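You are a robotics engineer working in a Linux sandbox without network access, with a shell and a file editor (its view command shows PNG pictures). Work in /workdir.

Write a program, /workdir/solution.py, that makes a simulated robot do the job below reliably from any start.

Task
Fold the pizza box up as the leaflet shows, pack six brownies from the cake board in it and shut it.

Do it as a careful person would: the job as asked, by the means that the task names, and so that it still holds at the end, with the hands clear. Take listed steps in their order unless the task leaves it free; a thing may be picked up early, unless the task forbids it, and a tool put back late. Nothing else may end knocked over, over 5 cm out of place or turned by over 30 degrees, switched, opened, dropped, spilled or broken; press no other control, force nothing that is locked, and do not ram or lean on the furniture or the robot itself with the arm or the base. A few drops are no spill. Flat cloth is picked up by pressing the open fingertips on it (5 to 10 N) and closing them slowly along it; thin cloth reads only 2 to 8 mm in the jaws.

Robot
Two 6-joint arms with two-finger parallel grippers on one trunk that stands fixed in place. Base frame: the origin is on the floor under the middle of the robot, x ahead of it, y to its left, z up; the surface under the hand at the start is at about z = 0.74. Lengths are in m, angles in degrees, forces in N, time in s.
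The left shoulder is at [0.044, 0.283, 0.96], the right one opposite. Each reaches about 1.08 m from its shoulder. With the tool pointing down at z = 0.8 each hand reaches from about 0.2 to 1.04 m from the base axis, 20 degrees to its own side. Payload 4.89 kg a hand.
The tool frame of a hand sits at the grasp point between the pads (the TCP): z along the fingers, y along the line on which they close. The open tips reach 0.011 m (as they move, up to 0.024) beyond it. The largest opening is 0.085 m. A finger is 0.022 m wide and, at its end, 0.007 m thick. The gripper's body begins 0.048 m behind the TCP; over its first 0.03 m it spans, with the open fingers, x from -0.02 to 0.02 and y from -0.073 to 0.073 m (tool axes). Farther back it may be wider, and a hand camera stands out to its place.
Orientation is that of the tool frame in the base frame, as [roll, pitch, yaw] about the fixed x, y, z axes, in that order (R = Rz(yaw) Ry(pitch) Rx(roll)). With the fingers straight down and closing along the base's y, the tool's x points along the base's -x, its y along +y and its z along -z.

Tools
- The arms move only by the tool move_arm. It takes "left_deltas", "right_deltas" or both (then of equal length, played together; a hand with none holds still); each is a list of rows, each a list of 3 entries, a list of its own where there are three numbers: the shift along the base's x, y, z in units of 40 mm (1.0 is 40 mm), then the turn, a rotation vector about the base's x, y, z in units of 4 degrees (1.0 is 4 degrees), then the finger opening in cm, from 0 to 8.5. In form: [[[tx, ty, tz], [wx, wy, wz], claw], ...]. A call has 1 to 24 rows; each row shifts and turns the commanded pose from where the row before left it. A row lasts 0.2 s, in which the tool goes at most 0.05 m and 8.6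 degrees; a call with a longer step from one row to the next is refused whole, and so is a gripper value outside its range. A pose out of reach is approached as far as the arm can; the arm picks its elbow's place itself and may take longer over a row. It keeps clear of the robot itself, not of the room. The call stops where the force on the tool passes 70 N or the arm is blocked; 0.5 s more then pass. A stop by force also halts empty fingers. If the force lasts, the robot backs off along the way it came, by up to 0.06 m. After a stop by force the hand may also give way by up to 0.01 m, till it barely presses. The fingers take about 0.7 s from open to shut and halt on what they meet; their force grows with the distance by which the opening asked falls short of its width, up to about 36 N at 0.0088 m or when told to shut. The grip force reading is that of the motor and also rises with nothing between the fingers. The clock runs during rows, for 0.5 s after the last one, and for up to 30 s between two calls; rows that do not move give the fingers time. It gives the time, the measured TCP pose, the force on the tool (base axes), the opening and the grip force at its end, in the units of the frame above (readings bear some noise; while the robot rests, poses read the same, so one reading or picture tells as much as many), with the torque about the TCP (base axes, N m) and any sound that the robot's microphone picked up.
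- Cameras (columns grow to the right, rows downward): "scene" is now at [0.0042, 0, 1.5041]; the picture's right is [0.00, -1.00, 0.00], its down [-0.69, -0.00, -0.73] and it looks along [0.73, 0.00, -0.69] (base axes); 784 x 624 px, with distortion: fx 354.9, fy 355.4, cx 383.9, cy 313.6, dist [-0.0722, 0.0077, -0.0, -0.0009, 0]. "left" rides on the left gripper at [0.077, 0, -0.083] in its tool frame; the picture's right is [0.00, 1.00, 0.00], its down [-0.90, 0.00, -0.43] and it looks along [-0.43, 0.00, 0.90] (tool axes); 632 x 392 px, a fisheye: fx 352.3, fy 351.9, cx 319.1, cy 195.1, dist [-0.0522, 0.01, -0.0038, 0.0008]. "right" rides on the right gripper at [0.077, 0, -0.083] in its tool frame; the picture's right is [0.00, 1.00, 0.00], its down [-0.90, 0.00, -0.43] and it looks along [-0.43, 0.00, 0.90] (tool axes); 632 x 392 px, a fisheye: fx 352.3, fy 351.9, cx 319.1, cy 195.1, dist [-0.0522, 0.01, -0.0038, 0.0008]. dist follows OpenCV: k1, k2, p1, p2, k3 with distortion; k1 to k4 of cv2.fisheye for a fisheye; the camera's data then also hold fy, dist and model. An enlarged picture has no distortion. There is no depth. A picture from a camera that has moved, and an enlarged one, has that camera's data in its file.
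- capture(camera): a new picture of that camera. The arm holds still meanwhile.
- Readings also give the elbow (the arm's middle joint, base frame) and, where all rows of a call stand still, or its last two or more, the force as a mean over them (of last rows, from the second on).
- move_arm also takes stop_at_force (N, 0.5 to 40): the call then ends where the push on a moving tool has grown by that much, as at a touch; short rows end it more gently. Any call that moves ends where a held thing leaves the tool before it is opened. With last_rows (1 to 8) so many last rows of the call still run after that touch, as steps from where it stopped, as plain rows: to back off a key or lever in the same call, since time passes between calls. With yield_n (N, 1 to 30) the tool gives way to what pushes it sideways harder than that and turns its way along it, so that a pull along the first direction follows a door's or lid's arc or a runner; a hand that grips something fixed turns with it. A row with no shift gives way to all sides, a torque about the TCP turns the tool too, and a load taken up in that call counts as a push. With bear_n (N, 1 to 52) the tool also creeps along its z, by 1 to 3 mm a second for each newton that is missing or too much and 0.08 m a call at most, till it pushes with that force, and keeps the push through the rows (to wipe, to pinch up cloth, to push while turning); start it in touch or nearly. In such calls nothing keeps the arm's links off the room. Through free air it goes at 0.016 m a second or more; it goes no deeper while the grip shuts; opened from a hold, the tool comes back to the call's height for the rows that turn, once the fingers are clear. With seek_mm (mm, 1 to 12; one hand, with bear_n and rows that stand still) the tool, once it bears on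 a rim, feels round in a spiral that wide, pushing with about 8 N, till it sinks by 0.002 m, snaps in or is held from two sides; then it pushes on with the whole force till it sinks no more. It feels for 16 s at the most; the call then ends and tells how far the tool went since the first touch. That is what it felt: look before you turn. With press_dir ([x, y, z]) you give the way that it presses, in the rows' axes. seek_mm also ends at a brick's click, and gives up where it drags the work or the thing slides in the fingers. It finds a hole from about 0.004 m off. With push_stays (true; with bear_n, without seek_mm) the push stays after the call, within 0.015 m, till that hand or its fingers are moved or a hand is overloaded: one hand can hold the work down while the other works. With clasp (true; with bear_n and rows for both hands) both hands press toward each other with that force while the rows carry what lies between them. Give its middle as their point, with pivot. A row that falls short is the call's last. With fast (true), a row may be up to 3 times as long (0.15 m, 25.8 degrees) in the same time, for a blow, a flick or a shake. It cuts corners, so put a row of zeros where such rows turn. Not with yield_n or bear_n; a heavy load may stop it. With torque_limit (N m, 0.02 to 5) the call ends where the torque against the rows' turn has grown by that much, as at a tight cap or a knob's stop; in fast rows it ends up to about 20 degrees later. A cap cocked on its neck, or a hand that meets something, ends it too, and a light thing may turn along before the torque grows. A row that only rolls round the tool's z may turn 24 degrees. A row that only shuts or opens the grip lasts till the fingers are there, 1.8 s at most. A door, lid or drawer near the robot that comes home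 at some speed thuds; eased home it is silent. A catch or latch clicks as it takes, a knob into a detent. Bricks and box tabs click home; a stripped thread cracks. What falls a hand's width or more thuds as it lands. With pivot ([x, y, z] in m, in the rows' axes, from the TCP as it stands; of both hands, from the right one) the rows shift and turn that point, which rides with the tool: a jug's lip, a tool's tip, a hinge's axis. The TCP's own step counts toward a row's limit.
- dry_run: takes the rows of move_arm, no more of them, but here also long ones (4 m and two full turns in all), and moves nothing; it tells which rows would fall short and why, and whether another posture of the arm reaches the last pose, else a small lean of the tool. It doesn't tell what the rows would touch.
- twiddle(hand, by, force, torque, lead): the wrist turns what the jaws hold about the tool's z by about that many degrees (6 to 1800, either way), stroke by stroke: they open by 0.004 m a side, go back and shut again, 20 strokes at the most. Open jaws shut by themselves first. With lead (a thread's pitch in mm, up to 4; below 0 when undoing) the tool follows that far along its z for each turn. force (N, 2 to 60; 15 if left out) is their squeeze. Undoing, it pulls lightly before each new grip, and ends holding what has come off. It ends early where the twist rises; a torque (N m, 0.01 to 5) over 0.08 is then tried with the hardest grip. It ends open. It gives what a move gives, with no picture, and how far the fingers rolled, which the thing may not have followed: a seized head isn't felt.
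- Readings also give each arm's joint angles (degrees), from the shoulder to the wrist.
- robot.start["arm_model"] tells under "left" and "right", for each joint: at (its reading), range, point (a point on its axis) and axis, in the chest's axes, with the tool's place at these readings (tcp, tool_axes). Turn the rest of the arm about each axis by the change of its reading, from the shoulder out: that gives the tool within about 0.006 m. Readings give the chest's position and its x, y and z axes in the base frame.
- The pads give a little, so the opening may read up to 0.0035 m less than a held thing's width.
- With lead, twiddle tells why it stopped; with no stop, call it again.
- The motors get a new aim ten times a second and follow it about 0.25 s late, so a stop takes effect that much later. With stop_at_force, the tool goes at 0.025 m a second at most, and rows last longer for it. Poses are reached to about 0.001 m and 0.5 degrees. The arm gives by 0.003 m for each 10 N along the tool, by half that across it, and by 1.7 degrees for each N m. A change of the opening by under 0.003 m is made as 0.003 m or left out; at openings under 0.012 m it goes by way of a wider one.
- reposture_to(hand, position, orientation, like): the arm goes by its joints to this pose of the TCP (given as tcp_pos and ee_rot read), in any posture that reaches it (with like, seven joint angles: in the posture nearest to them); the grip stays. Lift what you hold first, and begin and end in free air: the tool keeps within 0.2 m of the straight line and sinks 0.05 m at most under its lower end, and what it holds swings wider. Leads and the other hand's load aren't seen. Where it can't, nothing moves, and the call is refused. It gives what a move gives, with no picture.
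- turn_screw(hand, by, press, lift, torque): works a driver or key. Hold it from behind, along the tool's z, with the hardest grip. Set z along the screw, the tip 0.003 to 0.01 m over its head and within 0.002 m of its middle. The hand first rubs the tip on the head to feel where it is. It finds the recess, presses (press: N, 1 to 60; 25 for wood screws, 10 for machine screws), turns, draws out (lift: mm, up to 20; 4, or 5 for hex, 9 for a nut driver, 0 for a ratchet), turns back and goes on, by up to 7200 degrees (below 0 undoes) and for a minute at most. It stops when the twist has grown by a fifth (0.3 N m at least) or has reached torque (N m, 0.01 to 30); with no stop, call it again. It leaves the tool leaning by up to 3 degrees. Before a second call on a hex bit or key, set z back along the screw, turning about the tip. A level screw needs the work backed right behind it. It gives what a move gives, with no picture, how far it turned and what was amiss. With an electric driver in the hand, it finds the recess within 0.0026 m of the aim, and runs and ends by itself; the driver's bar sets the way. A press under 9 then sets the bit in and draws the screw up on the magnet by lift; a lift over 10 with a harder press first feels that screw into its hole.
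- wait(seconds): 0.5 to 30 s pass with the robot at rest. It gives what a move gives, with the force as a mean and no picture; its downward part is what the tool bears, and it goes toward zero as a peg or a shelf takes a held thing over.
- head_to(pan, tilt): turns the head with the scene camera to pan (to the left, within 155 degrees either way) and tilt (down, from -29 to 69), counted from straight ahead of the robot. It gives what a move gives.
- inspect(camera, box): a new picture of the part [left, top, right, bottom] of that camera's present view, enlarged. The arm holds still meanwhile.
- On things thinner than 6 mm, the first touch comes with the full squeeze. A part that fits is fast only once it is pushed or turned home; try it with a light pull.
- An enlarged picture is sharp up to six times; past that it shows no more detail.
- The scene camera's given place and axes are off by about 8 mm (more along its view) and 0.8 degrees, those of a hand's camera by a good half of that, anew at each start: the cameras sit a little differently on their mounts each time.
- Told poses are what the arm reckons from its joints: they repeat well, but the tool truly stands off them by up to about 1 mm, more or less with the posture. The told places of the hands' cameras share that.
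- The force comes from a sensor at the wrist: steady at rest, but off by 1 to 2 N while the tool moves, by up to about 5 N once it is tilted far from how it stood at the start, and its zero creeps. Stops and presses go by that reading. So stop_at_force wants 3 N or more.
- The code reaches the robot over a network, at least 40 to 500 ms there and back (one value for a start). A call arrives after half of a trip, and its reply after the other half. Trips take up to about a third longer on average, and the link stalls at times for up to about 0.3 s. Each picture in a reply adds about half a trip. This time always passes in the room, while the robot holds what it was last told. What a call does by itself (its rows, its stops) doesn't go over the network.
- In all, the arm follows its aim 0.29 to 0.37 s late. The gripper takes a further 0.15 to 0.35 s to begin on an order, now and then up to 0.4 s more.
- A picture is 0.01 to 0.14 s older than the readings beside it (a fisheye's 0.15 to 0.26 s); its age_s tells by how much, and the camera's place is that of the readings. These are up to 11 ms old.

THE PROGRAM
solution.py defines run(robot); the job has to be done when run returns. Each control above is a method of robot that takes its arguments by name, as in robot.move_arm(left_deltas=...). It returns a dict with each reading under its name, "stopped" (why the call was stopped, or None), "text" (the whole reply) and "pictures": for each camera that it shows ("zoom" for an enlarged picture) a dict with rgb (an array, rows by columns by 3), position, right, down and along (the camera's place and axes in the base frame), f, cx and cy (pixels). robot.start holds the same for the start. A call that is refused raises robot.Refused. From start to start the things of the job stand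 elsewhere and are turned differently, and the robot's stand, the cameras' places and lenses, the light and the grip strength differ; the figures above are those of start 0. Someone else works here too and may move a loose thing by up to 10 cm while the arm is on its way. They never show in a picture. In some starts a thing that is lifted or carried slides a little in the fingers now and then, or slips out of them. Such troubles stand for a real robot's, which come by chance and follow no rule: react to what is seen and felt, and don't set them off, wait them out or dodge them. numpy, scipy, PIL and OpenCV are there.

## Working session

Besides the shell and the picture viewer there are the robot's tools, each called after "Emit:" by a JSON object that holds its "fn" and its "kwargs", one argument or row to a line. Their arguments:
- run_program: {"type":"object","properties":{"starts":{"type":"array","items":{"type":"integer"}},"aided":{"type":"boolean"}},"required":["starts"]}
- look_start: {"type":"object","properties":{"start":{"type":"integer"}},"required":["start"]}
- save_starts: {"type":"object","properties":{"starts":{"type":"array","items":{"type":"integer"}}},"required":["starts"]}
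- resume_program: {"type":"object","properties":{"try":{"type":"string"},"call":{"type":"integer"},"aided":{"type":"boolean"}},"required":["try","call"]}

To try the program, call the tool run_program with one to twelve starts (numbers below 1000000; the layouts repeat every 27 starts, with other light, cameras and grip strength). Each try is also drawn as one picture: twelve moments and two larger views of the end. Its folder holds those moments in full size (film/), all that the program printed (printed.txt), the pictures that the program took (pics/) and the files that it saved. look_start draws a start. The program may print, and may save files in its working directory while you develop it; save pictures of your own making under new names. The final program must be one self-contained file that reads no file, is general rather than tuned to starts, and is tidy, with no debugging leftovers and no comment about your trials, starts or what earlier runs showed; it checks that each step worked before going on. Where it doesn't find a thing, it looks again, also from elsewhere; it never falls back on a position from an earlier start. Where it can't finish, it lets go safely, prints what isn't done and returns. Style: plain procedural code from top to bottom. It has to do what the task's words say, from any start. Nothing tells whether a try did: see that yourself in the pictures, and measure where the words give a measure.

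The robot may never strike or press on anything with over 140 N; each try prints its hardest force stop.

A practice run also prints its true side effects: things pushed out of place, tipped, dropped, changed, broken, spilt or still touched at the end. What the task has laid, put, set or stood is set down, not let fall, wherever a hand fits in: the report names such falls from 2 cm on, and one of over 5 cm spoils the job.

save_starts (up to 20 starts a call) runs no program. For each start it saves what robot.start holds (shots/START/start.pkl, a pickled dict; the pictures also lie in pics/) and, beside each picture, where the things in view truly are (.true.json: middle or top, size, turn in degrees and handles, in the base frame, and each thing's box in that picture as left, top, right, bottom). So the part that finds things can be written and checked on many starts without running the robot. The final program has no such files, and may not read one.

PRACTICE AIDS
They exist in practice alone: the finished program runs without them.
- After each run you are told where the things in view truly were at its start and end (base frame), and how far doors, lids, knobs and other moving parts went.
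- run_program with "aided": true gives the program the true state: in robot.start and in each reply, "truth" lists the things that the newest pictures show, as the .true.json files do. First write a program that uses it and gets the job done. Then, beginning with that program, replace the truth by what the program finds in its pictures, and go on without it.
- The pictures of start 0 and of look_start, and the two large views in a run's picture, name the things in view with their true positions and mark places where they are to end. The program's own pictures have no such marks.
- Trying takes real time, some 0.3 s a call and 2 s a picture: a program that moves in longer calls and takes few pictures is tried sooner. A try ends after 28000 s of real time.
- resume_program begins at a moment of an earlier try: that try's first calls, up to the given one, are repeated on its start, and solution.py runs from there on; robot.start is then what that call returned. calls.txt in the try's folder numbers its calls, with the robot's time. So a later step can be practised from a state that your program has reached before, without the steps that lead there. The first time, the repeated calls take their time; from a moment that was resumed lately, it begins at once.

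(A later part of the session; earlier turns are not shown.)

Emit:
{"fn": "run_program", "kwargs": {
  "starts": [1,2,3,5,8,10,11,15],
  "aided": true
}}

```text
start 1: the program crashed; ended at 658 s after 339 calls; force stops 0; side effects: brownie broken; picture: runs/049_start1/film.png
truly, at the start (base frame, m): pizza box middle [0.798, 0.13, 0.741], turned 15.0 degrees; brownie middle [0.637, -0.247, 0.76], turned -101.0 degrees; pizza box inside top [0.798, 0.131, 0.742], turned 15.0 degrees; brownie middle [0.729, -0.184, 0.76], turned -100.0 degrees; brownie middle [0.794, -0.274, 0.76], turned -100.0 degrees; brownie middle [0.716, -0.261, 0.76], turned -100.0 degrees; brownie middle [0.807, -0.197, 0.76], turned -96.0 degrees; brownie middle [0.65, -0.17, 0.76], turned -96.0 degrees; cake board middle [0.722, -0.222, 0.745], turned -100.0 degrees; pizza box left side middle [0.679, 0.098, 0.741], turned to 0.0 degrees (shut 90.0, open 0.0); pizza box left back ear middle [0.651, 0.206, 0.741], turned to 0.0 degrees (shut 90.0, open 0.0); folded teal t-shirt middle [0.735, -0.449, 0.771], turned -89.0 degrees; folded teal t-shirt middle [0.745, -0.445, 0.75], turned -91.0 degrees; pizza box left front ear middle [0.709, -0.01, 0.741], turned to -0.0 degrees (shut 90.0, open 0.0); pizza box left lid wing middle [0.631, 0.316, 0.741], turned to 0.0 degrees (shut 90.0, open 0.0); pizza box back wall middle [0.769, 0.238, 0.741], turned to -0.0 degrees (shut 90.0, open 0.0)
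truly, at the end (base frame, m): pizza box middle [0.699, -0.017, 0.741], turned 0.0 degrees; brownie middle [0.732, 0.034, 0.752], turned -90.0 degrees; pizza box inside top [0.699, -0.016, 0.742], turned 0.0 degrees; brownie middle [0.729, -0.184, 0.76], turned -100.0 degrees; brownie middle [0.794, -0.274, 0.76], turned -100.0 degrees; brownie middle [0.716, -0.261, 0.76], turned -100.0 degrees; brownie middle [0.65, -0.17, 0.76], turned -96.0 degrees; brownie middle [0.637, -0.247, 0.76], turned -101.0 degrees; cake board middle [0.722, -0.222, 0.745], turned -100.0 degrees; pizza box right front ear middle [0.767, -0.1, 0.768], turned to 89.6 degrees (shut 90.0, open 0.0); folded teal t-shirt middle [0.735, -0.449, 0.771], turned -89.0 degrees; folded teal t-shirt middle [0.745, -0.445, 0.75], turned -91.0 degrees; pizza box wall top middle [0.699, -0.1, 0.794], turned to 85.2 degrees (shut 90.0, open 0.0); pizza box front wall middle [0.699, -0.103, 0.768], turned to 89.5 degrees (shut 90.0, open 0.0); pizza box inner wall middle [0.699, -0.097, 0.768], turned to 93.9 degrees (shut 90.0, open 0.0); pizza box left front ear middle [0.632, -0.101, 0.768], turned to 89.6 degrees (shut 90.0, open 0.0)
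truly, parts that move: pizza box left side turns from 90 (shut) to 0 (open) degrees: 0 at the start, 0 to 160 on the way, 89.2 at the end; pizza box left back ear turns from 90 (shut) to 0 (open) degrees: 0 at the start, -69 to 172 on the way, 90.2 at the end; pizza box left front ear turns from 90 (shut) to 0 (open) degrees: -0 at the start, -69 to 158.2 on the way, 89.6 at the end; pizza box left lid wing turns from 90 (shut) to 0 (open) degrees: 0 at the start, 0 to 109.1 on the way, 54.3 at the end; pizza box back wall turns from 90 (shut) to 0 (open) degrees: -0 at the start, -0.6 to 15.2 on the way, 15.2 at the end; pizza box lid flap turns from 90 (shut) to 0 (open) degrees: 0 at the start, -0.1 to 124.7 on the way, 62.9 at the end; pizza box lid turns from 90 (shut) to 0 (open) degrees: 0 at the start, -0.6 to 18.9 on the way, 3.2 at the end; pizza box front wall turns from 90 (shut) to 0 (open) degrees: -0 at the start, -4.1 to 91.8 on the way, 89.5 at the end
Traceback (most recent call last):
  File "solution.py", line 1159, in carry_out
    step(attempt, *arguments)
    ~~~~^^^^^^^^^^^^^^^^^^^^^
  File "solution.py", line 1238, in _step
    try: step(attempt,*args)
         ~~~~^^^^^^^^^^^^^^^
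  File "solution.py", line 1023, in pack_brownie
    require(grip('right') > 0.036, 'no brownie is between the fingers')
    ~~~~~~~^^^^^^^^^^^^^^^^^^^^^^^^^^^^^^^^^^^^^^^^^^^^^^^^^^^^^^^^^^^^
  File "solution.py", line 500, in require
    raise Failed(trouble)
<run_path>.Failed: no brownie is between the fingers

During handling of the above exception, another exception occurred:

Traceback (most recent call last):
  File "solution.py", line 1258, in run
    try: _run0(_Robot(robot))
         ~~~~~^^^^^^^^^^^^^^^
  File "solution.py", line 1170, in run
    trouble = carry_out(step, arguments)
  File "solution.py", line 1243, in _carry
    r=_carry0(_step,arguments)
  File "solution.py", line 1163, in carry_out
    clear_hands()
    ~~~~~~~~~~~^^
  File "solution.py", line 1122, in clear_hands
    park()
    ~~~~^^
  File "solution.py", line 494, in park
    rise(hands, 0.2)
    ~~~~^^^^^^^^^^^^
  File "solution.py", line 456, in rise
    move({hand: [((*aimed(hand)[:2], height),)] for hand in low})
    ~~~~^^^^^^^^^^^^^^^^^^^^^^^^^^^^^^^^^^^^^^^^^^^^^^^^^^^^^^^^^
  File "solution.py", line 1211, in _move
    try: return _move0(paths,*a,**k)
                ~~~~~~^^^^^^^^^^^^^^
  File "solution.py", line 439, in move
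    raise Failed('the arm was stopped: ' + stopped)
<run_path>.Failed: the arm was stopped: stopped in row 2 (right hand): the held thing left the tool; the commanded pose is now the measured one

start 2: the program ran to its end; ended at 689 s after 373 calls; force stops 0; side effects: brownie on the floor; brownie broken; brownie was dropped, not set down; picture: runs/049_start2/film.png
truly, at the start (base frame, m): pizza box middle [0.821, 0.238, 0.741], turned 27.0 degrees; brownie middle [0.725, -0.06, 0.76], turned -86.0 degrees; pizza box inside top [0.82, 0.239, 0.742], turned 27.0 degrees; brownie middle [0.886, -0.136, 0.76], turned -89.0 degrees; brownie middle [0.805, -0.059, 0.76], turned -89.0 degrees; brownie middle [0.885, -0.058, 0.76], turned -86.0 degrees; brownie middle [0.726, -0.138, 0.76], turned -91.0 degrees; brownie middle [0.806, -0.137, 0.76], turned -90.0 degrees; pizza box left back ear middle [0.661, 0.28, 0.741], turned to 0.0 degrees (shut 90.0, open 0.0); pizza box left side middle [0.712, 0.181, 0.741], turned to 0.0 degrees (shut 90.0, open 0.0); pizza box left lid wing middle [0.618, 0.384, 0.741], turned to 0.0 degrees (shut 90.0, open 0.0); pizza box left front ear middle [0.763, 0.082, 0.741], turned to -0.0 degrees (shut 90.0, open 0.0); pizza box back wall middle [0.769, 0.337, 0.741], turned to -0.0 degrees (shut 90.0, open 0.0); pizza box lid middle [0.719, 0.433, 0.741], turned to 0.0 degrees (shut 90.0, open 0.0); pizza box front wall middle [0.872, 0.138, 0.741], turned to -0.0 degrees (shut 90.0, open 0.0); folded teal t-shirt middle [0.785, -0.3, 0.771], turned -89.0 degrees
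truly, at the end (base frame, m): pizza box middle [0.7, 0.091, 0.741], turned 0.0 degrees; brownie middle [0.734, 0.142, 0.752], turned -89.0 degrees; pizza box inside top [0.7, 0.092, 0.742], turned 0.0 degrees; brownie middle [0.667, 0.142, 0.752], turned -89.0 degrees; brownie middle [0.556, -0.69, 0.022], turned 175.0 degrees; brownie middle [0.734, 0.094, 0.752], turned -90.0 degrees; brownie middle [0.668, 0.094, 0.752], turned -89.0 degrees; brownie middle [0.735, 0.046, 0.752], turned -89.0 degrees; pizza box lid flap middle [0.699, 0.385, 0.827], turned to 63.1 degrees (shut 90.0, open 0.0); pizza box left lid wing middle [0.595, 0.302, 0.797], turned to 54.7 degrees (shut 90.0, open 0.0); pizza box lid middle [0.7, 0.305, 0.78], turned to 3.0 degrees (shut 90.0, open 0.0); folded teal t-shirt middle [0.785, -0.3, 0.771], turned -89.0 degrees; pizza box right lid wing middle [0.804, 0.303, 0.797], turned to 55.1 degrees (shut 90.0, open 0.0); folded teal t-shirt middle [0.795, -0.296, 0.75], turned -91.0 degrees
truly, parts that move: pizza box left back ear turns from 90 (shut) to 0 (open) degrees: 0 at the start, -71.2 to 172 on the way, 90.2 at the end; pizza box left side turns from 90 (shut) to 0 (open) degrees: 0 at the start, -0.2 to 160.3 on the way, 89.2 at the end; pizza box left lid wing turns from 90 (shut) to 0 (open) degrees: 0 at the start, 0 to 109.6 on the way, 54.7 at the end; pizza box left front ear turns from 90 (shut) to 0 (open) degrees: -0 at the start, -71.3 to 158.1 on the way, 89.6 at the end; pizza box back wall turns from 90 (shut) to 0 (open) degrees: -0 at the start, -0.1 to 15.1 on the way, 15.1 at the end; pizza box lid turns from 90 (shut) to 0 (open) degrees: 0 at the start, -0.5 to 19.6 on the way, 3 at the end; pizza box front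 wall turns from 90 (shut) to 0 (open) degrees: -0 at the start, -1.5 to 90.6 on the way, 89.5 at the end; pizza box lid flap turns from 90 (shut) to 0 (open) degrees: -0 at the start, -0.3 to 124.7 on the way, 63.1 at the end
Stopped because no brownie is to be seen. Not done: packing the brownies, tucking in the wings, shutting the lid.

start 3: the program ran to its end; ended at 736 s after 357 calls; force stops 0; side effects: none; picture: runs/049_start3/film.png
truly, at the start (base frame, m): pizza box middle [0.75, 0.19, 0.741], turned 8.0 degrees; brownie middle [0.688, -0.129, 0.76], turned -95.0 degrees; pizza box inside top [0.749, 0.191, 0.742], turned 8.0 degrees; brownie middle [0.768, -0.135, 0.76], turned -94.0 degrees; brownie middle [0.614, -0.046, 0.76], turned -90.0 degrees; brownie middle [0.774, -0.057, 0.76], turned -91.0 degrees; brownie middle [0.694, -0.052, 0.76], turned -94.0 degrees; brownie middle [0.609, -0.124, 0.76], turned -96.0 degrees; folded teal t-shirt middle [0.735, -0.3, 0.771], turned -89.0 degrees; folded teal t-shirt middle [0.745, -0.296, 0.75], turned -91.0 degrees; cake board middle [0.691, -0.09, 0.745], turned -94.0 degrees; pizza box back wall middle [0.734, 0.301, 0.741], turned to -0.0 degrees (shut 90.0, open 0.0); pizza box left back ear middle [0.613, 0.283, 0.741], turned to 0.0 degrees (shut 90.0, open 0.0); pizza box lid middle [0.718, 0.407, 0.741], turned to 0.0 degrees (shut 90.0, open 0.0); pizza box left lid wing middle [0.606, 0.394, 0.741], turned to 0.0 degrees (shut 90.0, open 0.0); pizza box left side middle [0.628, 0.172, 0.741], turned to 0.0 degrees (shut 90.0, open 0.0)
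truly, at the end (base frame, m): pizza box middle [0.701, 0.105, 0.741], turned 0.0 degrees; brownie middle [0.732, 0.158, 0.752], turned -90.0 degrees; pizza box inside top [0.701, 0.107, 0.742], turned 0.0 degrees; brownie middle [0.666, 0.157, 0.752], turned -90.0 degrees; brownie middle [0.732, 0.11, 0.752], turned -90.0 degrees; brownie middle [0.667, 0.109, 0.752], turned -90.0 degrees; brownie middle [0.733, 0.06, 0.752], turned -90.0 degrees; brownie middle [0.668, 0.061, 0.752], turned -90.0 degrees; pizza box lid flap middle [0.702, 0.399, 0.825], turned to 63.7 degrees (shut 90.0, open 0.0); pizza box left lid wing middle [0.598, 0.318, 0.795], turned to 55.2 degrees (shut 90.0, open 0.0); pizza box lid middle [0.702, 0.319, 0.778], turned to 6.3 degrees (shut 90.0, open 0.0); folded teal t-shirt middle [0.735, -0.3, 0.771], turned -89.0 degrees; folded teal t-shirt middle [0.745, -0.296, 0.75], turned -91.0 degrees; pizza box right lid wing middle [0.806, 0.317, 0.795], turned to 55.0 degrees (shut 90.0, open 0.0)
truly, parts that move: pizza box back wall turns from 90 (shut) to 0 (open) degrees: -0 at the start, -0.9 to 12.1 on the way, 12.1 at the end; pizza box left back ear turns from 90 (shut) to 0 (open) degrees: 0 at the start, -71.1 to 172 on the way, 91.5 at the end; pizza box lid turns from 90 (shut) to 0 (open) degrees: 0 at the start, -0.4 to 23.4 on the way, 6.3 at the end; pizza box left lid wing turns from 90 (shut) to 0 (open) degrees: 0 at the start, 0 to 109.6 on the way, 55.2 at the end; pizza box left side turns from 90 (shut) to 0 (open) degrees: 0 at the start, 0 to 160.4 on the way, 89.2 at the end; pizza box lid flap turns from 90 (shut) to 0 (open) degrees: 0 at the start, -0.1 to 125 on the way, 63.7 at the end; pizza box right lid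 wing turns from 90 (shut) to 0 (open) degrees: 0 at the start, -0.1 to 109.6 on the way, 55 at the end; pizza box front wall turns from 90 (shut) to 0 (open) degrees: -0 at the start, -2.2 to 91.2 on the way, 89.5 at the end
Stopped because the lid is not to be seen. Not done: tucking in the wings, shutting the lid.

start 5: the program ran to its end; ended at 488 s after 266 calls; force stops 0; side effects: none; picture: runs/049_start5/film.png
truly, at the start (base frame, m): pizza box middle [0.81, 0.323, 0.741], turned 11.0 degrees; brownie middle [0.802, -0.085, 0.76], turned -91.0 degrees; pizza box inside top [0.809, 0.325, 0.742], turned 11.0 degrees; brownie middle [0.642, -0.083, 0.76], turned -93.0 degrees; brownie middle [0.722, -0.084, 0.76], turned -91.0 degrees; brownie middle [0.643, -0.005, 0.76], turned -87.0 degrees; brownie middle [0.723, -0.006, 0.76], turned -91.0 degrees; brownie middle [0.803, -0.007, 0.76], turned -87.0 degrees; folded teal t-shirt middle [0.735, -0.25, 0.771], turned -89.0 degrees; folded teal t-shirt middle [0.745, -0.246, 0.75], turned -91.0 degrees; cake board middle [0.722, -0.045, 0.745], turned -91.0 degrees; pizza box left back ear middle [0.669, 0.41, 0.741], turned to 0.0 degrees (shut 90.0, open 0.0); pizza box left side middle [0.689, 0.301, 0.741], turned to 0.0 degrees (shut 90.0, open 0.0); pizza box left front ear middle [0.71, 0.191, 0.741], turned to -0.0 degrees (shut 90.0, open 0.0); pizza box left lid wing middle [0.658, 0.522, 0.741], turned to 0.0 degrees (shut 90.0, open 0.0); pizza box back wall middle [0.789, 0.434, 0.741], turned to -0.0 degrees (shut 90.0, open 0.0)
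truly, at the end (base frame, m): pizza box middle [0.716, 0.267, 0.741], turned 2.0 degrees; brownie middle [0.802, -0.085, 0.76], turned -91.0 degrees; pizza box inside top [0.716, 0.269, 0.743], turned 2.0 degrees; brownie middle [0.642, -0.083, 0.76], turned -93.0 degrees; brownie middle [0.722, -0.084, 0.76], turned -91.0 degrees; brownie middle [0.643, -0.005, 0.76], turned -87.0 degrees; brownie middle [0.723, -0.006, 0.76], turned -91.0 degrees; brownie middle [0.803, -0.007, 0.76], turned -87.0 degrees; pizza box left lid wing middle [0.595, 0.486, 0.741], turned to 0.0 degrees (shut 90.0, open 0.0); pizza box lid flap middle [0.704, 0.59, 0.741], turned to 0.0 degrees (shut 90.0, open 0.0); pizza box lid middle [0.708, 0.487, 0.741], turned to 0.0 degrees (shut 90.0, open 0.0); pizza box left back ear middle [0.64, 0.352, 0.772], turned to 81.6 degrees (shut 90.0, open 0.0); pizza box back wall middle [0.712, 0.379, 0.741], turned to -0.0 degrees (shut 90.0, open 0.0); pizza box left side middle [0.615, 0.264, 0.767], turned to 80.3 degrees (shut 90.0, open 0.0); pizza box right back ear middle [0.785, 0.357, 0.772], turned to 81.7 degrees (shut 90.0, open 0.0); pizza box right lid wing middle [0.821, 0.494, 0.741], turned to 0.0 degrees (shut 90.0, open 0.0)
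truly, parts that move: pizza box left back ear turns from 90 (shut) to 0 (open) degrees: 0 at the start, -62.8 to 158.3 on the way, 81.6 at the end; pizza box left side turns from 90 (shut) to 0 (open) degrees: 0 at the start, 0 to 158.4 on the way, 80.3 at the end; pizza box left front ear turns from 90 (shut) to 0 (open) degrees: -0 at the start, -62.8 to 158 on the way, 82.4 at the end; pizza box left lid wing turns from 90 (shut) to 0 (open) degrees: 0 at the start, 0 to 0 on the way, 0 at the end; pizza box back wall turns from 90 (shut) to 0 (open) degrees: -0 at the start, -0 to 0.4 on the way, -0 at the end; pizza box lid turns from 90 (shut) to 0 (open) degrees: 0 at the start, 0 to 0 on the way, 0 at the end; pizza box lid flap turns from 90 (shut) to 0 (open) degrees: 0 at the start, 0 to 0 on the way, 0 at the end; pizza box front wall turns from 90 (shut) to 0 (open) degrees: -0 at the start, -1.9 to 94 on the way, 52.8 at the end
Stopped because the box is not to be seen. Not done: rolling the front wall over, tucking in the back ears, raising the lid, folding in the wings, folding in the flap, bringing the box to the board, packing the brownies, tucking in the wings, shutting the lid.

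start 8: the program crashed; ended at 739 s after 370 calls; force stops 0; side effects: brownie broken; brownie was let fall 3 cm into its place; picture: runs/049_start8/film.png
truly, at the start (base frame, m): pizza box middle [0.667, 0.219, 0.741], turned -3.0 degrees; brownie middle [0.642, -0.136, 0.76], turned -90.0 degrees; pizza box inside top [0.667, 0.22, 0.742], turned -3.0 degrees; brownie middle [0.639, -0.058, 0.76], turned -85.0 degrees; brownie middle [0.799, -0.053, 0.76], turned -85.0 degrees; brownie middle [0.722, -0.134, 0.76], turned -89.0 degrees; brownie middle [0.802, -0.131, 0.76], turned -88.0 degrees; brownie middle [0.719, -0.056, 0.76], turned -88.0 degrees; pizza box back wall middle [0.672, 0.331, 0.741], turned to -0.0 degrees (shut 90.0, open 0.0); pizza box right side middle [0.79, 0.213, 0.741], turned to 0.0 degrees (shut 90.0, open 0.0); pizza box right back ear middle [0.794, 0.325, 0.741], turned to 0.0 degrees (shut 90.0, open 0.0); pizza box front wall middle [0.662, 0.107, 0.741], turned to -0.0 degrees (shut 90.0, open 0.0); pizza box left side middle [0.545, 0.224, 0.741], turned to -0.0 degrees (shut 90.0, open 0.0); pizza box left back ear middle [0.55, 0.335, 0.741], turned to 0.0 degrees (shut 90.0, open 0.0); pizza box right front ear middle [0.785, 0.101, 0.741], turned to -0.0 degrees (shut 90.0, open 0.0); pizza box wall top middle [0.661, 0.078, 0.741], turned to -0.0 degrees (shut 90.0, open 0.0)
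truly, at the end (base frame, m): pizza box middle [0.7, 0.095, 0.741], turned 0.0 degrees; brownie middle [0.734, 0.147, 0.752], turned -89.0 degrees; pizza box inside top [0.7, 0.096, 0.742], turned 0.0 degrees; brownie middle [0.667, 0.147, 0.752], turned -89.0 degrees; brownie middle [0.735, 0.1, 0.752], turned -89.0 degrees; brownie middle [0.669, 0.099, 0.752], turned -89.0 degrees; brownie middle [0.734, 0.051, 0.752], turned -89.0 degrees; brownie middle [0.643, -0.135, 0.76], turned -90.0 degrees; cake board middle [0.721, -0.095, 0.745], turned -88.0 degrees; pizza box left front ear middle [0.633, 0.012, 0.768], turned to 89.6 degrees (shut 90.0, open 0.0); pizza box wall top middle [0.7, 0.012, 0.794], turned to 85.2 degrees (shut 90.0, open 0.0); pizza box front wall middle [0.7, 0.009, 0.768], turned to 89.5 degrees (shut 90.0, open 0.0); pizza box inner wall middle [0.7, 0.015, 0.768], turned to 93.9 degrees (shut 90.0, open 0.0); folded teal t-shirt middle [0.735, -0.3, 0.771], turned -89.0 degrees; folded teal t-shirt middle [0.745, -0.296, 0.75], turned -91.0 degrees; pizza box right front ear middle [0.767, 0.012, 0.768], turned to 89.6 degrees (shut 90.0, open 0.0)
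truly, parts that move: pizza box back wall turns from 90 (shut) to 0 (open) degrees: -0 at the start, -0.3 to 14 on the way, 14 at the end; pizza box right side turns from 90 (shut) to 0 (open) degrees: 0 at the start, 0 to 160.6 on the way, 89.2 at the end; pizza box right back ear turns from 90 (shut) to 0 (open) degrees: 0 at the start, -70.8 to 171 on the way, 90.4 at the end; pizza box front wall turns from 90 (shut) to 0 (open) degrees: -0 at the start, -1.1 to 90.5 on the way, 89.5 at the end; pizza box left side turns from 90 (shut) to 0 (open) degrees: -0 at the start, -0 to 159.1 on the way, 89.2 at the end; pizza box left back ear turns from 90 (shut) to 0 (open) degrees: 0 at the start, -65.5 to 172 on the way, 91.6 at the end; pizza box right front ear turns from 90 (shut) to 0 (open) degrees: -0 at the start, -70.9 to 156.9 on the way, 89.6 at the end; pizza box wall top turns from 90 (shut) to 0 (open) degrees: -0 at the start, -0.2 to 89.6 on the way, 85.2 at the end
Traceback (most recent call last):
  File "solution.py", line 1159, in carry_out
    step(attempt, *arguments)
    ~~~~^^^^^^^^^^^^^^^^^^^^^
  File "solution.py", line 1238, in _step
    try: step(attempt,*args)
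         ~~~~^^^^^^^^^^^^^^^
  File "solution.py", line 1023, in pack_brownie
    require(grip('right') > 0.036, 'no brownie is between the fingers')
    ~~~~~~~^^^^^^^^^^^^^^^^^^^^^^^^^^^^^^^^^^^^^^^^^^^^^^^^^^^^^^^^^^^^
  File "solution.py", line 500, in require
    raise Failed(trouble)
<run_path>.Failed: no brownie is between the fingers

During handling of the above exception, another exception occurred:

Traceback (most recent call last):
  File "solution.py", line 1258, in run
    try: _run0(_Robot(robot))
         ~~~~~^^^^^^^^^^^^^^^
  File "solution.py", line 1170, in run
    trouble = carry_out(step, arguments)
  File "solution.py", line 1243, in _carry
    r=_carry0(_step,arguments)
  File "solution.py", line 1163, in carry_out
    clear_hands()
    ~~~~~~~~~~~^^
  File "solution.py", line 1122, in clear_hands
    park()
    ~~~~^^
  File "solution.py", line 494, in park
    rise(hands, 0.2)
    ~~~~^^^^^^^^^^^^
  File "solution.py", line 456, in rise
    move({hand: [((*aimed(hand)[:2], height),)] for hand in low})
    ~~~~^^^^^^^^^^^^^^^^^^^^^^^^^^^^^^^^^^^^^^^^^^^^^^^^^^^^^^^^^
  File "solution.py", line 1211, in _move
    try: return _move0(paths,*a,**k)
                ~~~~~~^^^^^^^^^^^^^^
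  File "solution.py", line 439, in move
    raise Failed('the arm was stopped: ' + stopped)
<run_path>.Failed: the arm was stopped: stopped in row 2 (right hand): the held thing left the tool; the commanded pose is now the measured one

start 10: the program ran to its end; ended at 748 s after 424 calls; force stops 0; side effects: none; picture: runs/049_start10/film.png
truly, at the start (base frame, m): pizza box middle [0.83, 0.274, 0.741], turned -21.0 degrees; brownie middle [0.746, 0.013, 0.76], turned -97.0 degrees; pizza box inside top [0.831, 0.276, 0.742], turned -21.0 degrees; brownie middle [0.667, 0.022, 0.76], turned -93.0 degrees; brownie middle [0.737, -0.064, 0.76], turned -97.0 degrees; brownie middle [0.817, -0.073, 0.76], turned -97.0 degrees; brownie middle [0.826, 0.004, 0.76], turned -93.0 degrees; brownie middle [0.658, -0.055, 0.76], turned -98.0 degrees; pizza box left side middle [0.716, 0.318, 0.741], turned to 0.0 degrees (shut 90.0, open 0.0); pizza box left back ear middle [0.755, 0.422, 0.741], turned to 0.0 degrees (shut 90.0, open 0.0); pizza box left front ear middle [0.676, 0.213, 0.741], turned to -0.0 degrees (shut 90.0, open 0.0); pizza box back wall middle [0.87, 0.379, 0.741], turned to -0.0 degrees (shut 90.0, open 0.0); pizza box left lid wing middle [0.804, 0.523, 0.741], turned to 0.0 degrees (shut 90.0, open 0.0); pizza box front wall middle [0.791, 0.169, 0.741], turned to -0.0 degrees (shut 90.0, open 0.0); folded teal t-shirt middle [0.735, -0.25, 0.771], turned -89.0 degrees; pizza box wall top middle [0.78, 0.142, 0.741], turned to -0.0 degrees (shut 90.0, open 0.0)
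truly, at the end (base frame, m): pizza box middle [0.702, 0.169, 0.741], turned -4.0 degrees; brownie middle [0.738, 0.222, 0.752], turned -93.0 degrees; pizza box inside top [0.702, 0.17, 0.742], turned -4.0 degrees; brownie middle [0.735, 0.174, 0.752], turned -93.0 degrees; brownie middle [0.73, 0.127, 0.752], turned -93.0 degrees; brownie middle [0.664, 0.129, 0.752], turned -93.0 degrees; pizza box left back ear middle [0.64, 0.255, 0.768], turned to 89.8 degrees (shut 90.0, open 0.0); folded teal t-shirt middle [0.735, -0.25, 0.771], turned -89.0 degrees; pizza box back wall middle [0.708, 0.254, 0.768], turned to 90.2 degrees (shut 90.0, open 0.0); folded teal t-shirt middle [0.745, -0.246, 0.75], turned -91.0 degrees
truly, parts that move: pizza box left side turns from 90 (shut) to 0 (open) degrees: 0 at the start, 0 to 154.8 on the way, 89.2 at the end; pizza box left back ear turns from 90 (shut) to 0 (open) degrees: 0 at the start, -49.7 to 172 on the way, 89.8 at the end; pizza box left front ear turns from 90 (shut) to 0 (open) degrees: -0 at the start, -49.7 to 157.6 on the way, 89.6 at the end; pizza box back wall turns from 90 (shut) to 0 (open) degrees: -0 at the start, -0.1 to 90.5 on the way, 90.2 at the end; pizza box left lid wing turns from 90 (shut) to 0 (open) degrees: 0 at the start, 0 to 109.6 on the way, 88 at the end; pizza box front wall turns from 90 (shut) to 0 (open) degrees: -0 at the start, -2.7 to 90.6 on the way, 89.5 at the end; pizza box wall top turns from 90 (shut) to 0 (open) degrees: -0 at the start, -0.1 to 89.9 on the way, 87.9 at the end; pizza box inner wall turns from 90 (shut) to 0 (open) degrees: -0 at the start, -0.6 to 111.1 on the way, 91.3 at the end
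The box is folded, packed with six brownies and shut.

start 11: the program ran to its end; ended at 655 s after 351 calls; force stops 0; side effects: none; picture: runs/049_start11/film.png
truly, at the start (base frame, m): pizza box middle [0.865, 0.185, 0.741], turned 24.0 degrees; brownie middle [0.942, -0.194, 0.76], turned -78.0 degrees; pizza box inside top [0.864, 0.187, 0.742], turned 24.0 degrees; brownie middle [0.847, -0.134, 0.76], turned -78.0 degrees; brownie middle [0.926, -0.117, 0.76], turned -74.0 degrees; brownie middle [0.785, -0.227, 0.76], turned -80.0 degrees; brownie middle [0.769, -0.151, 0.76], turned -74.0 degrees; brownie middle [0.864, -0.21, 0.76], turned -79.0 degrees; folded teal t-shirt middle [0.835, -0.399, 0.771], turned -89.0 degrees; folded teal t-shirt middle [0.845, -0.395, 0.75], turned -91.0 degrees; pizza box left back ear middle [0.708, 0.239, 0.741], turned to 0.0 degrees (shut 90.0, open 0.0); cake board middle [0.856, -0.172, 0.745], turned -78.0 degrees; pizza box left lid wing middle [0.672, 0.345, 0.741], turned to 0.0 degrees (shut 90.0, open 0.0); pizza box left side middle [0.752, 0.137, 0.741], turned to 0.0 degrees (shut 90.0, open 0.0)
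truly, at the end (base frame, m): pizza box middle [0.689, -0.001, 0.741], turned 2.0 degrees; brownie middle [0.715, 0.055, 0.752], turned -91.0 degrees; pizza box inside top [0.689, 0.0, 0.742], turned 2.0 degrees; brownie middle [0.65, 0.053, 0.752], turned -89.0 degrees; brownie middle [0.719, 0.01, 0.752], turned -89.0 degrees; brownie middle [0.65, 0.007, 0.752], turned -87.0 degrees; brownie middle [0.718, -0.037, 0.752], turned -86.0 degrees; brownie middle [0.65, -0.04, 0.752], turned -87.0 degrees; pizza box lid flap middle [0.683, 0.199, 0.932], turned to 62.3 degrees (shut 90.0, open 0.0); folded teal t-shirt middle [0.835, -0.399, 0.771], turned -89.0 degrees; folded teal t-shirt middle [0.845, -0.395, 0.75], turned -91.0 degrees; pizza box left lid wing middle [0.582, 0.151, 0.857], turned to 59.7 degrees (shut 90.0, open 0.0)
truly, parts that move: pizza box left back ear turns from 90 (shut) to 0 (open) degrees: 0 at the start, -66.3 to 172 on the way, 90 at the end; pizza box left lid wing turns from 90 (shut) to 0 (open) degrees: 0 at the start, -0.2 to 109.4 on the way, 59.7 at the end; pizza box left side turns from 90 (shut) to 0 (open) degrees: 0 at the start, -2.2 to 159.2 on the way, 88.9 at the end; pizza box lid flap turns from 90 (shut) to 0 (open) degrees: 0 at the start, 0 to 124.5 on the way, 62.3 at the end; pizza box lid turns from 90 (shut) to 0 (open) degrees: 0 at the start, -1.1 to 41.5 on the way, 27.2 at the end; pizza box left front ear turns from 90 (shut) to 0 (open) degrees: -0 at the start, -66.4 to 158 on the way, 89.6 at the end; pizza box front wall turns from 90 (shut) to 0 (open) degrees: -0 at the start, -2.3 to 90.8 on the way, 89.5 at the end; pizza box back wall turns from 90 (shut) to 0 (open) degrees: -0 at the start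, -0.4 to 90.6 on the way, 77.9 at the end
Stopped because the lid is not to be seen. Not done: tucking in the wings, shutting the lid.

start 15: the program crashed; ended at 788 s after 441 calls; force stops 1, the hardest at 105 N; side effects: brownie on the floor; brownie broken; bake board was pushed out of place; brownie was dropped, not set down; brownie was let fall 92 cm into its place; picture: runs/049_start15/film.png
truly, at the start (base frame, m): pizza box middle [0.767, 0.212, 0.741], turned -4.0 degrees; brownie middle [0.663, -0.136, 0.76], turned -89.0 degrees; pizza box inside top [0.767, 0.213, 0.743], turned -4.0 degrees; brownie middle [0.74, -0.054, 0.76], turned -88.0 degrees; brownie middle [0.743, -0.132, 0.76], turned -88.0 degrees; brownie middle [0.823, -0.129, 0.76], turned -88.0 degrees; brownie middle [0.66, -0.058, 0.76], turned -84.0 degrees; brownie middle [0.82, -0.051, 0.76], turned -84.0 degrees; pizza box left side middle [0.645, 0.221, 0.741], turned to 0.4 degrees (shut 90.0, open 0.0); pizza box left back ear middle [0.653, 0.332, 0.742], turned to 0.3 degrees (shut 90.0, open 0.0); pizza box left front ear middle [0.637, 0.109, 0.741], turned to 0.0 degrees (shut 90.0, open 0.0); pizza box left lid wing middle [0.671, 0.443, 0.743], turned to -0.0 degrees (shut 90.0, open 0.0); pizza box back wall middle [0.775, 0.324, 0.741], turned to -0.0 degrees (shut 90.0, open 0.0); folded teal t-shirt middle [0.735, -0.3, 0.771], turned -89.0 degrees; pizza box front wall middle [0.759, 0.1, 0.741], turned to -0.0 degrees (shut 90.0, open 0.0); pizza box wall top middle [0.756, 0.071, 0.741], turned to 0.0 degrees (shut 90.0, open 0.0)
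truly, at the end (base frame, m): pizza box middle [0.7, 0.098, 0.741], turned 0.0 degrees; brownie middle [0.732, 0.149, 0.752], turned -89.0 degrees; pizza box inside top [0.7, 0.1, 0.742], turned 0.0 degrees; brownie middle [0.666, 0.15, 0.752], turned -89.0 degrees; brownie middle [0.734, 0.102, 0.752], turned -89.0 degrees; brownie middle [0.549, -0.418, 0.01], turned -169.0 degrees; brownie middle [0.668, 0.103, 0.752], turned -90.0 degrees; brownie middle [0.694, -0.193, 0.76], turned -79.0 degrees; cake board middle [0.764, -0.148, 0.745], turned -77.0 degrees; folded teal t-shirt middle [0.743, -0.324, 0.771], turned -78.0 degrees; folded teal t-shirt middle [0.754, -0.314, 0.75], turned -80.0 degrees; pizza box wall top middle [0.701, 0.015, 0.794], turned to 85.6 degrees (shut 90.0, open 0.0); pizza box front wall middle [0.701, 0.012, 0.768], turned to 89.5 degrees (shut 90.0, open 0.0); pizza box inner wall middle [0.701, 0.019, 0.768], turned to 93.6 degrees (shut 90.0, open 0.0); pizza box left front ear middle [0.633, 0.015, 0.768], turned to 89.6 degrees (shut 90.0, open 0.0); pizza box right front ear middle [0.768, 0.016, 0.768], turned to 89.6 degrees (shut 90.0, open 0.0)
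truly, parts that move: pizza box left side turns from 90 (shut) to 0 (open) degrees: 0.4 at the start, 0 to 161 on the way, 89.2 at the end; pizza box left back ear turns from 90 (shut) to 0 (open) degrees: 0.3 at the start, -72.5 to 172 on the way, 90.2 at the end; pizza box left front ear turns from 90 (shut) to 0 (open) degrees: 0 at the start, -74.9 to 159.9 on the way, 89.6 at the end; pizza box left lid wing turns from 90 (shut) to 0 (open) degrees: -0 at the start, -0.4 to 109.6 on the way, 54.4 at the end; pizza box back wall turns from 90 (shut) to 0 (open) degrees: -0 at the start, -0 to 17.2 on the way, 17.2 at the end; pizza box front wall turns from 90 (shut) to 0 (open) degrees: -0 at the start, -2.7 to 91.4 on the way, 89.5 at the end; pizza box wall top turns from 90 (shut) to 0 (open) degrees: 0 at the start, -0.1 to 89.8 on the way, 85.6 at the end; pizza box lid flap turns from 90 (shut) to 0 (open) degrees: -0.4 at the start, -0.7 to 125.6 on the way, 65.6 at the end
Traceback (most recent call last):
  File "solution.py", line 1159, in carry_out
    step(attempt, *arguments)
    ~~~~^^^^^^^^^^^^^^^^^^^^^
  File "solution.py", line 1238, in _step
    try: step(attempt,*args)
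         ~~~~^^^^^^^^^^^^^^^
  File "solution.py", line 1023, in pack_brownie
    require(grip('right') > 0.036, 'no brownie is between the fingers')
    ~~~~~~~^^^^^^^^^^^^^^^^^^^^^^^^^^^^^^^^^^^^^^^^^^^^^^^^^^^^^^^^^^^^
  File "solution.py", line 500, in require
    raise Failed(trouble)
<run_path>.Failed: no brownie is between the fingers

During handling of the above exception, another exception occurred:

Traceback (most recent call last):
  File "solution.py", line 1258, in run
    try: _run0(_Robot(robot))
         ~~~~~^^^^^^^^^^^^^^^
  File "solution.py", line 1170, in run
    trouble = carry_out(step, arguments)
  File "solution.py", line 1243, in _carry
    r=_carry0(_step,arguments)
  File "solution.py", line 1163, in carry_out
    clear_hands()
    ~~~~~~~~~~~^^
  File "solution.py", line 1122, in clear_hands
    park()
    ~~~~^^
  File "solution.py", line 494, in park
    rise(hands, 0.2)
    ~~~~^^^^^^^^^^^^
  File "solution.py", line 456, in rise
    move({hand: [((*aimed(hand)[:2], height),)] for hand in low})
    ~~~~^^^^^^^^^^^^^^^^^^^^^^^^^^^^^^^^^^^^^^^^^^^^^^^^^^^^^^^^^
  File "solution.py", line 1211, in _move
    try: return _move0(paths,*a,**k)
                ~~~~~~^^^^^^^^^^^^^^
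  File "solution.py", line 439, in move
    raise Failed('the arm was stopped: ' + stopped)
<run_path>.Failed: the arm was stopped: stopped in row 2 (right hand): the held thing left the tool; the commanded pose is now the measured one
```

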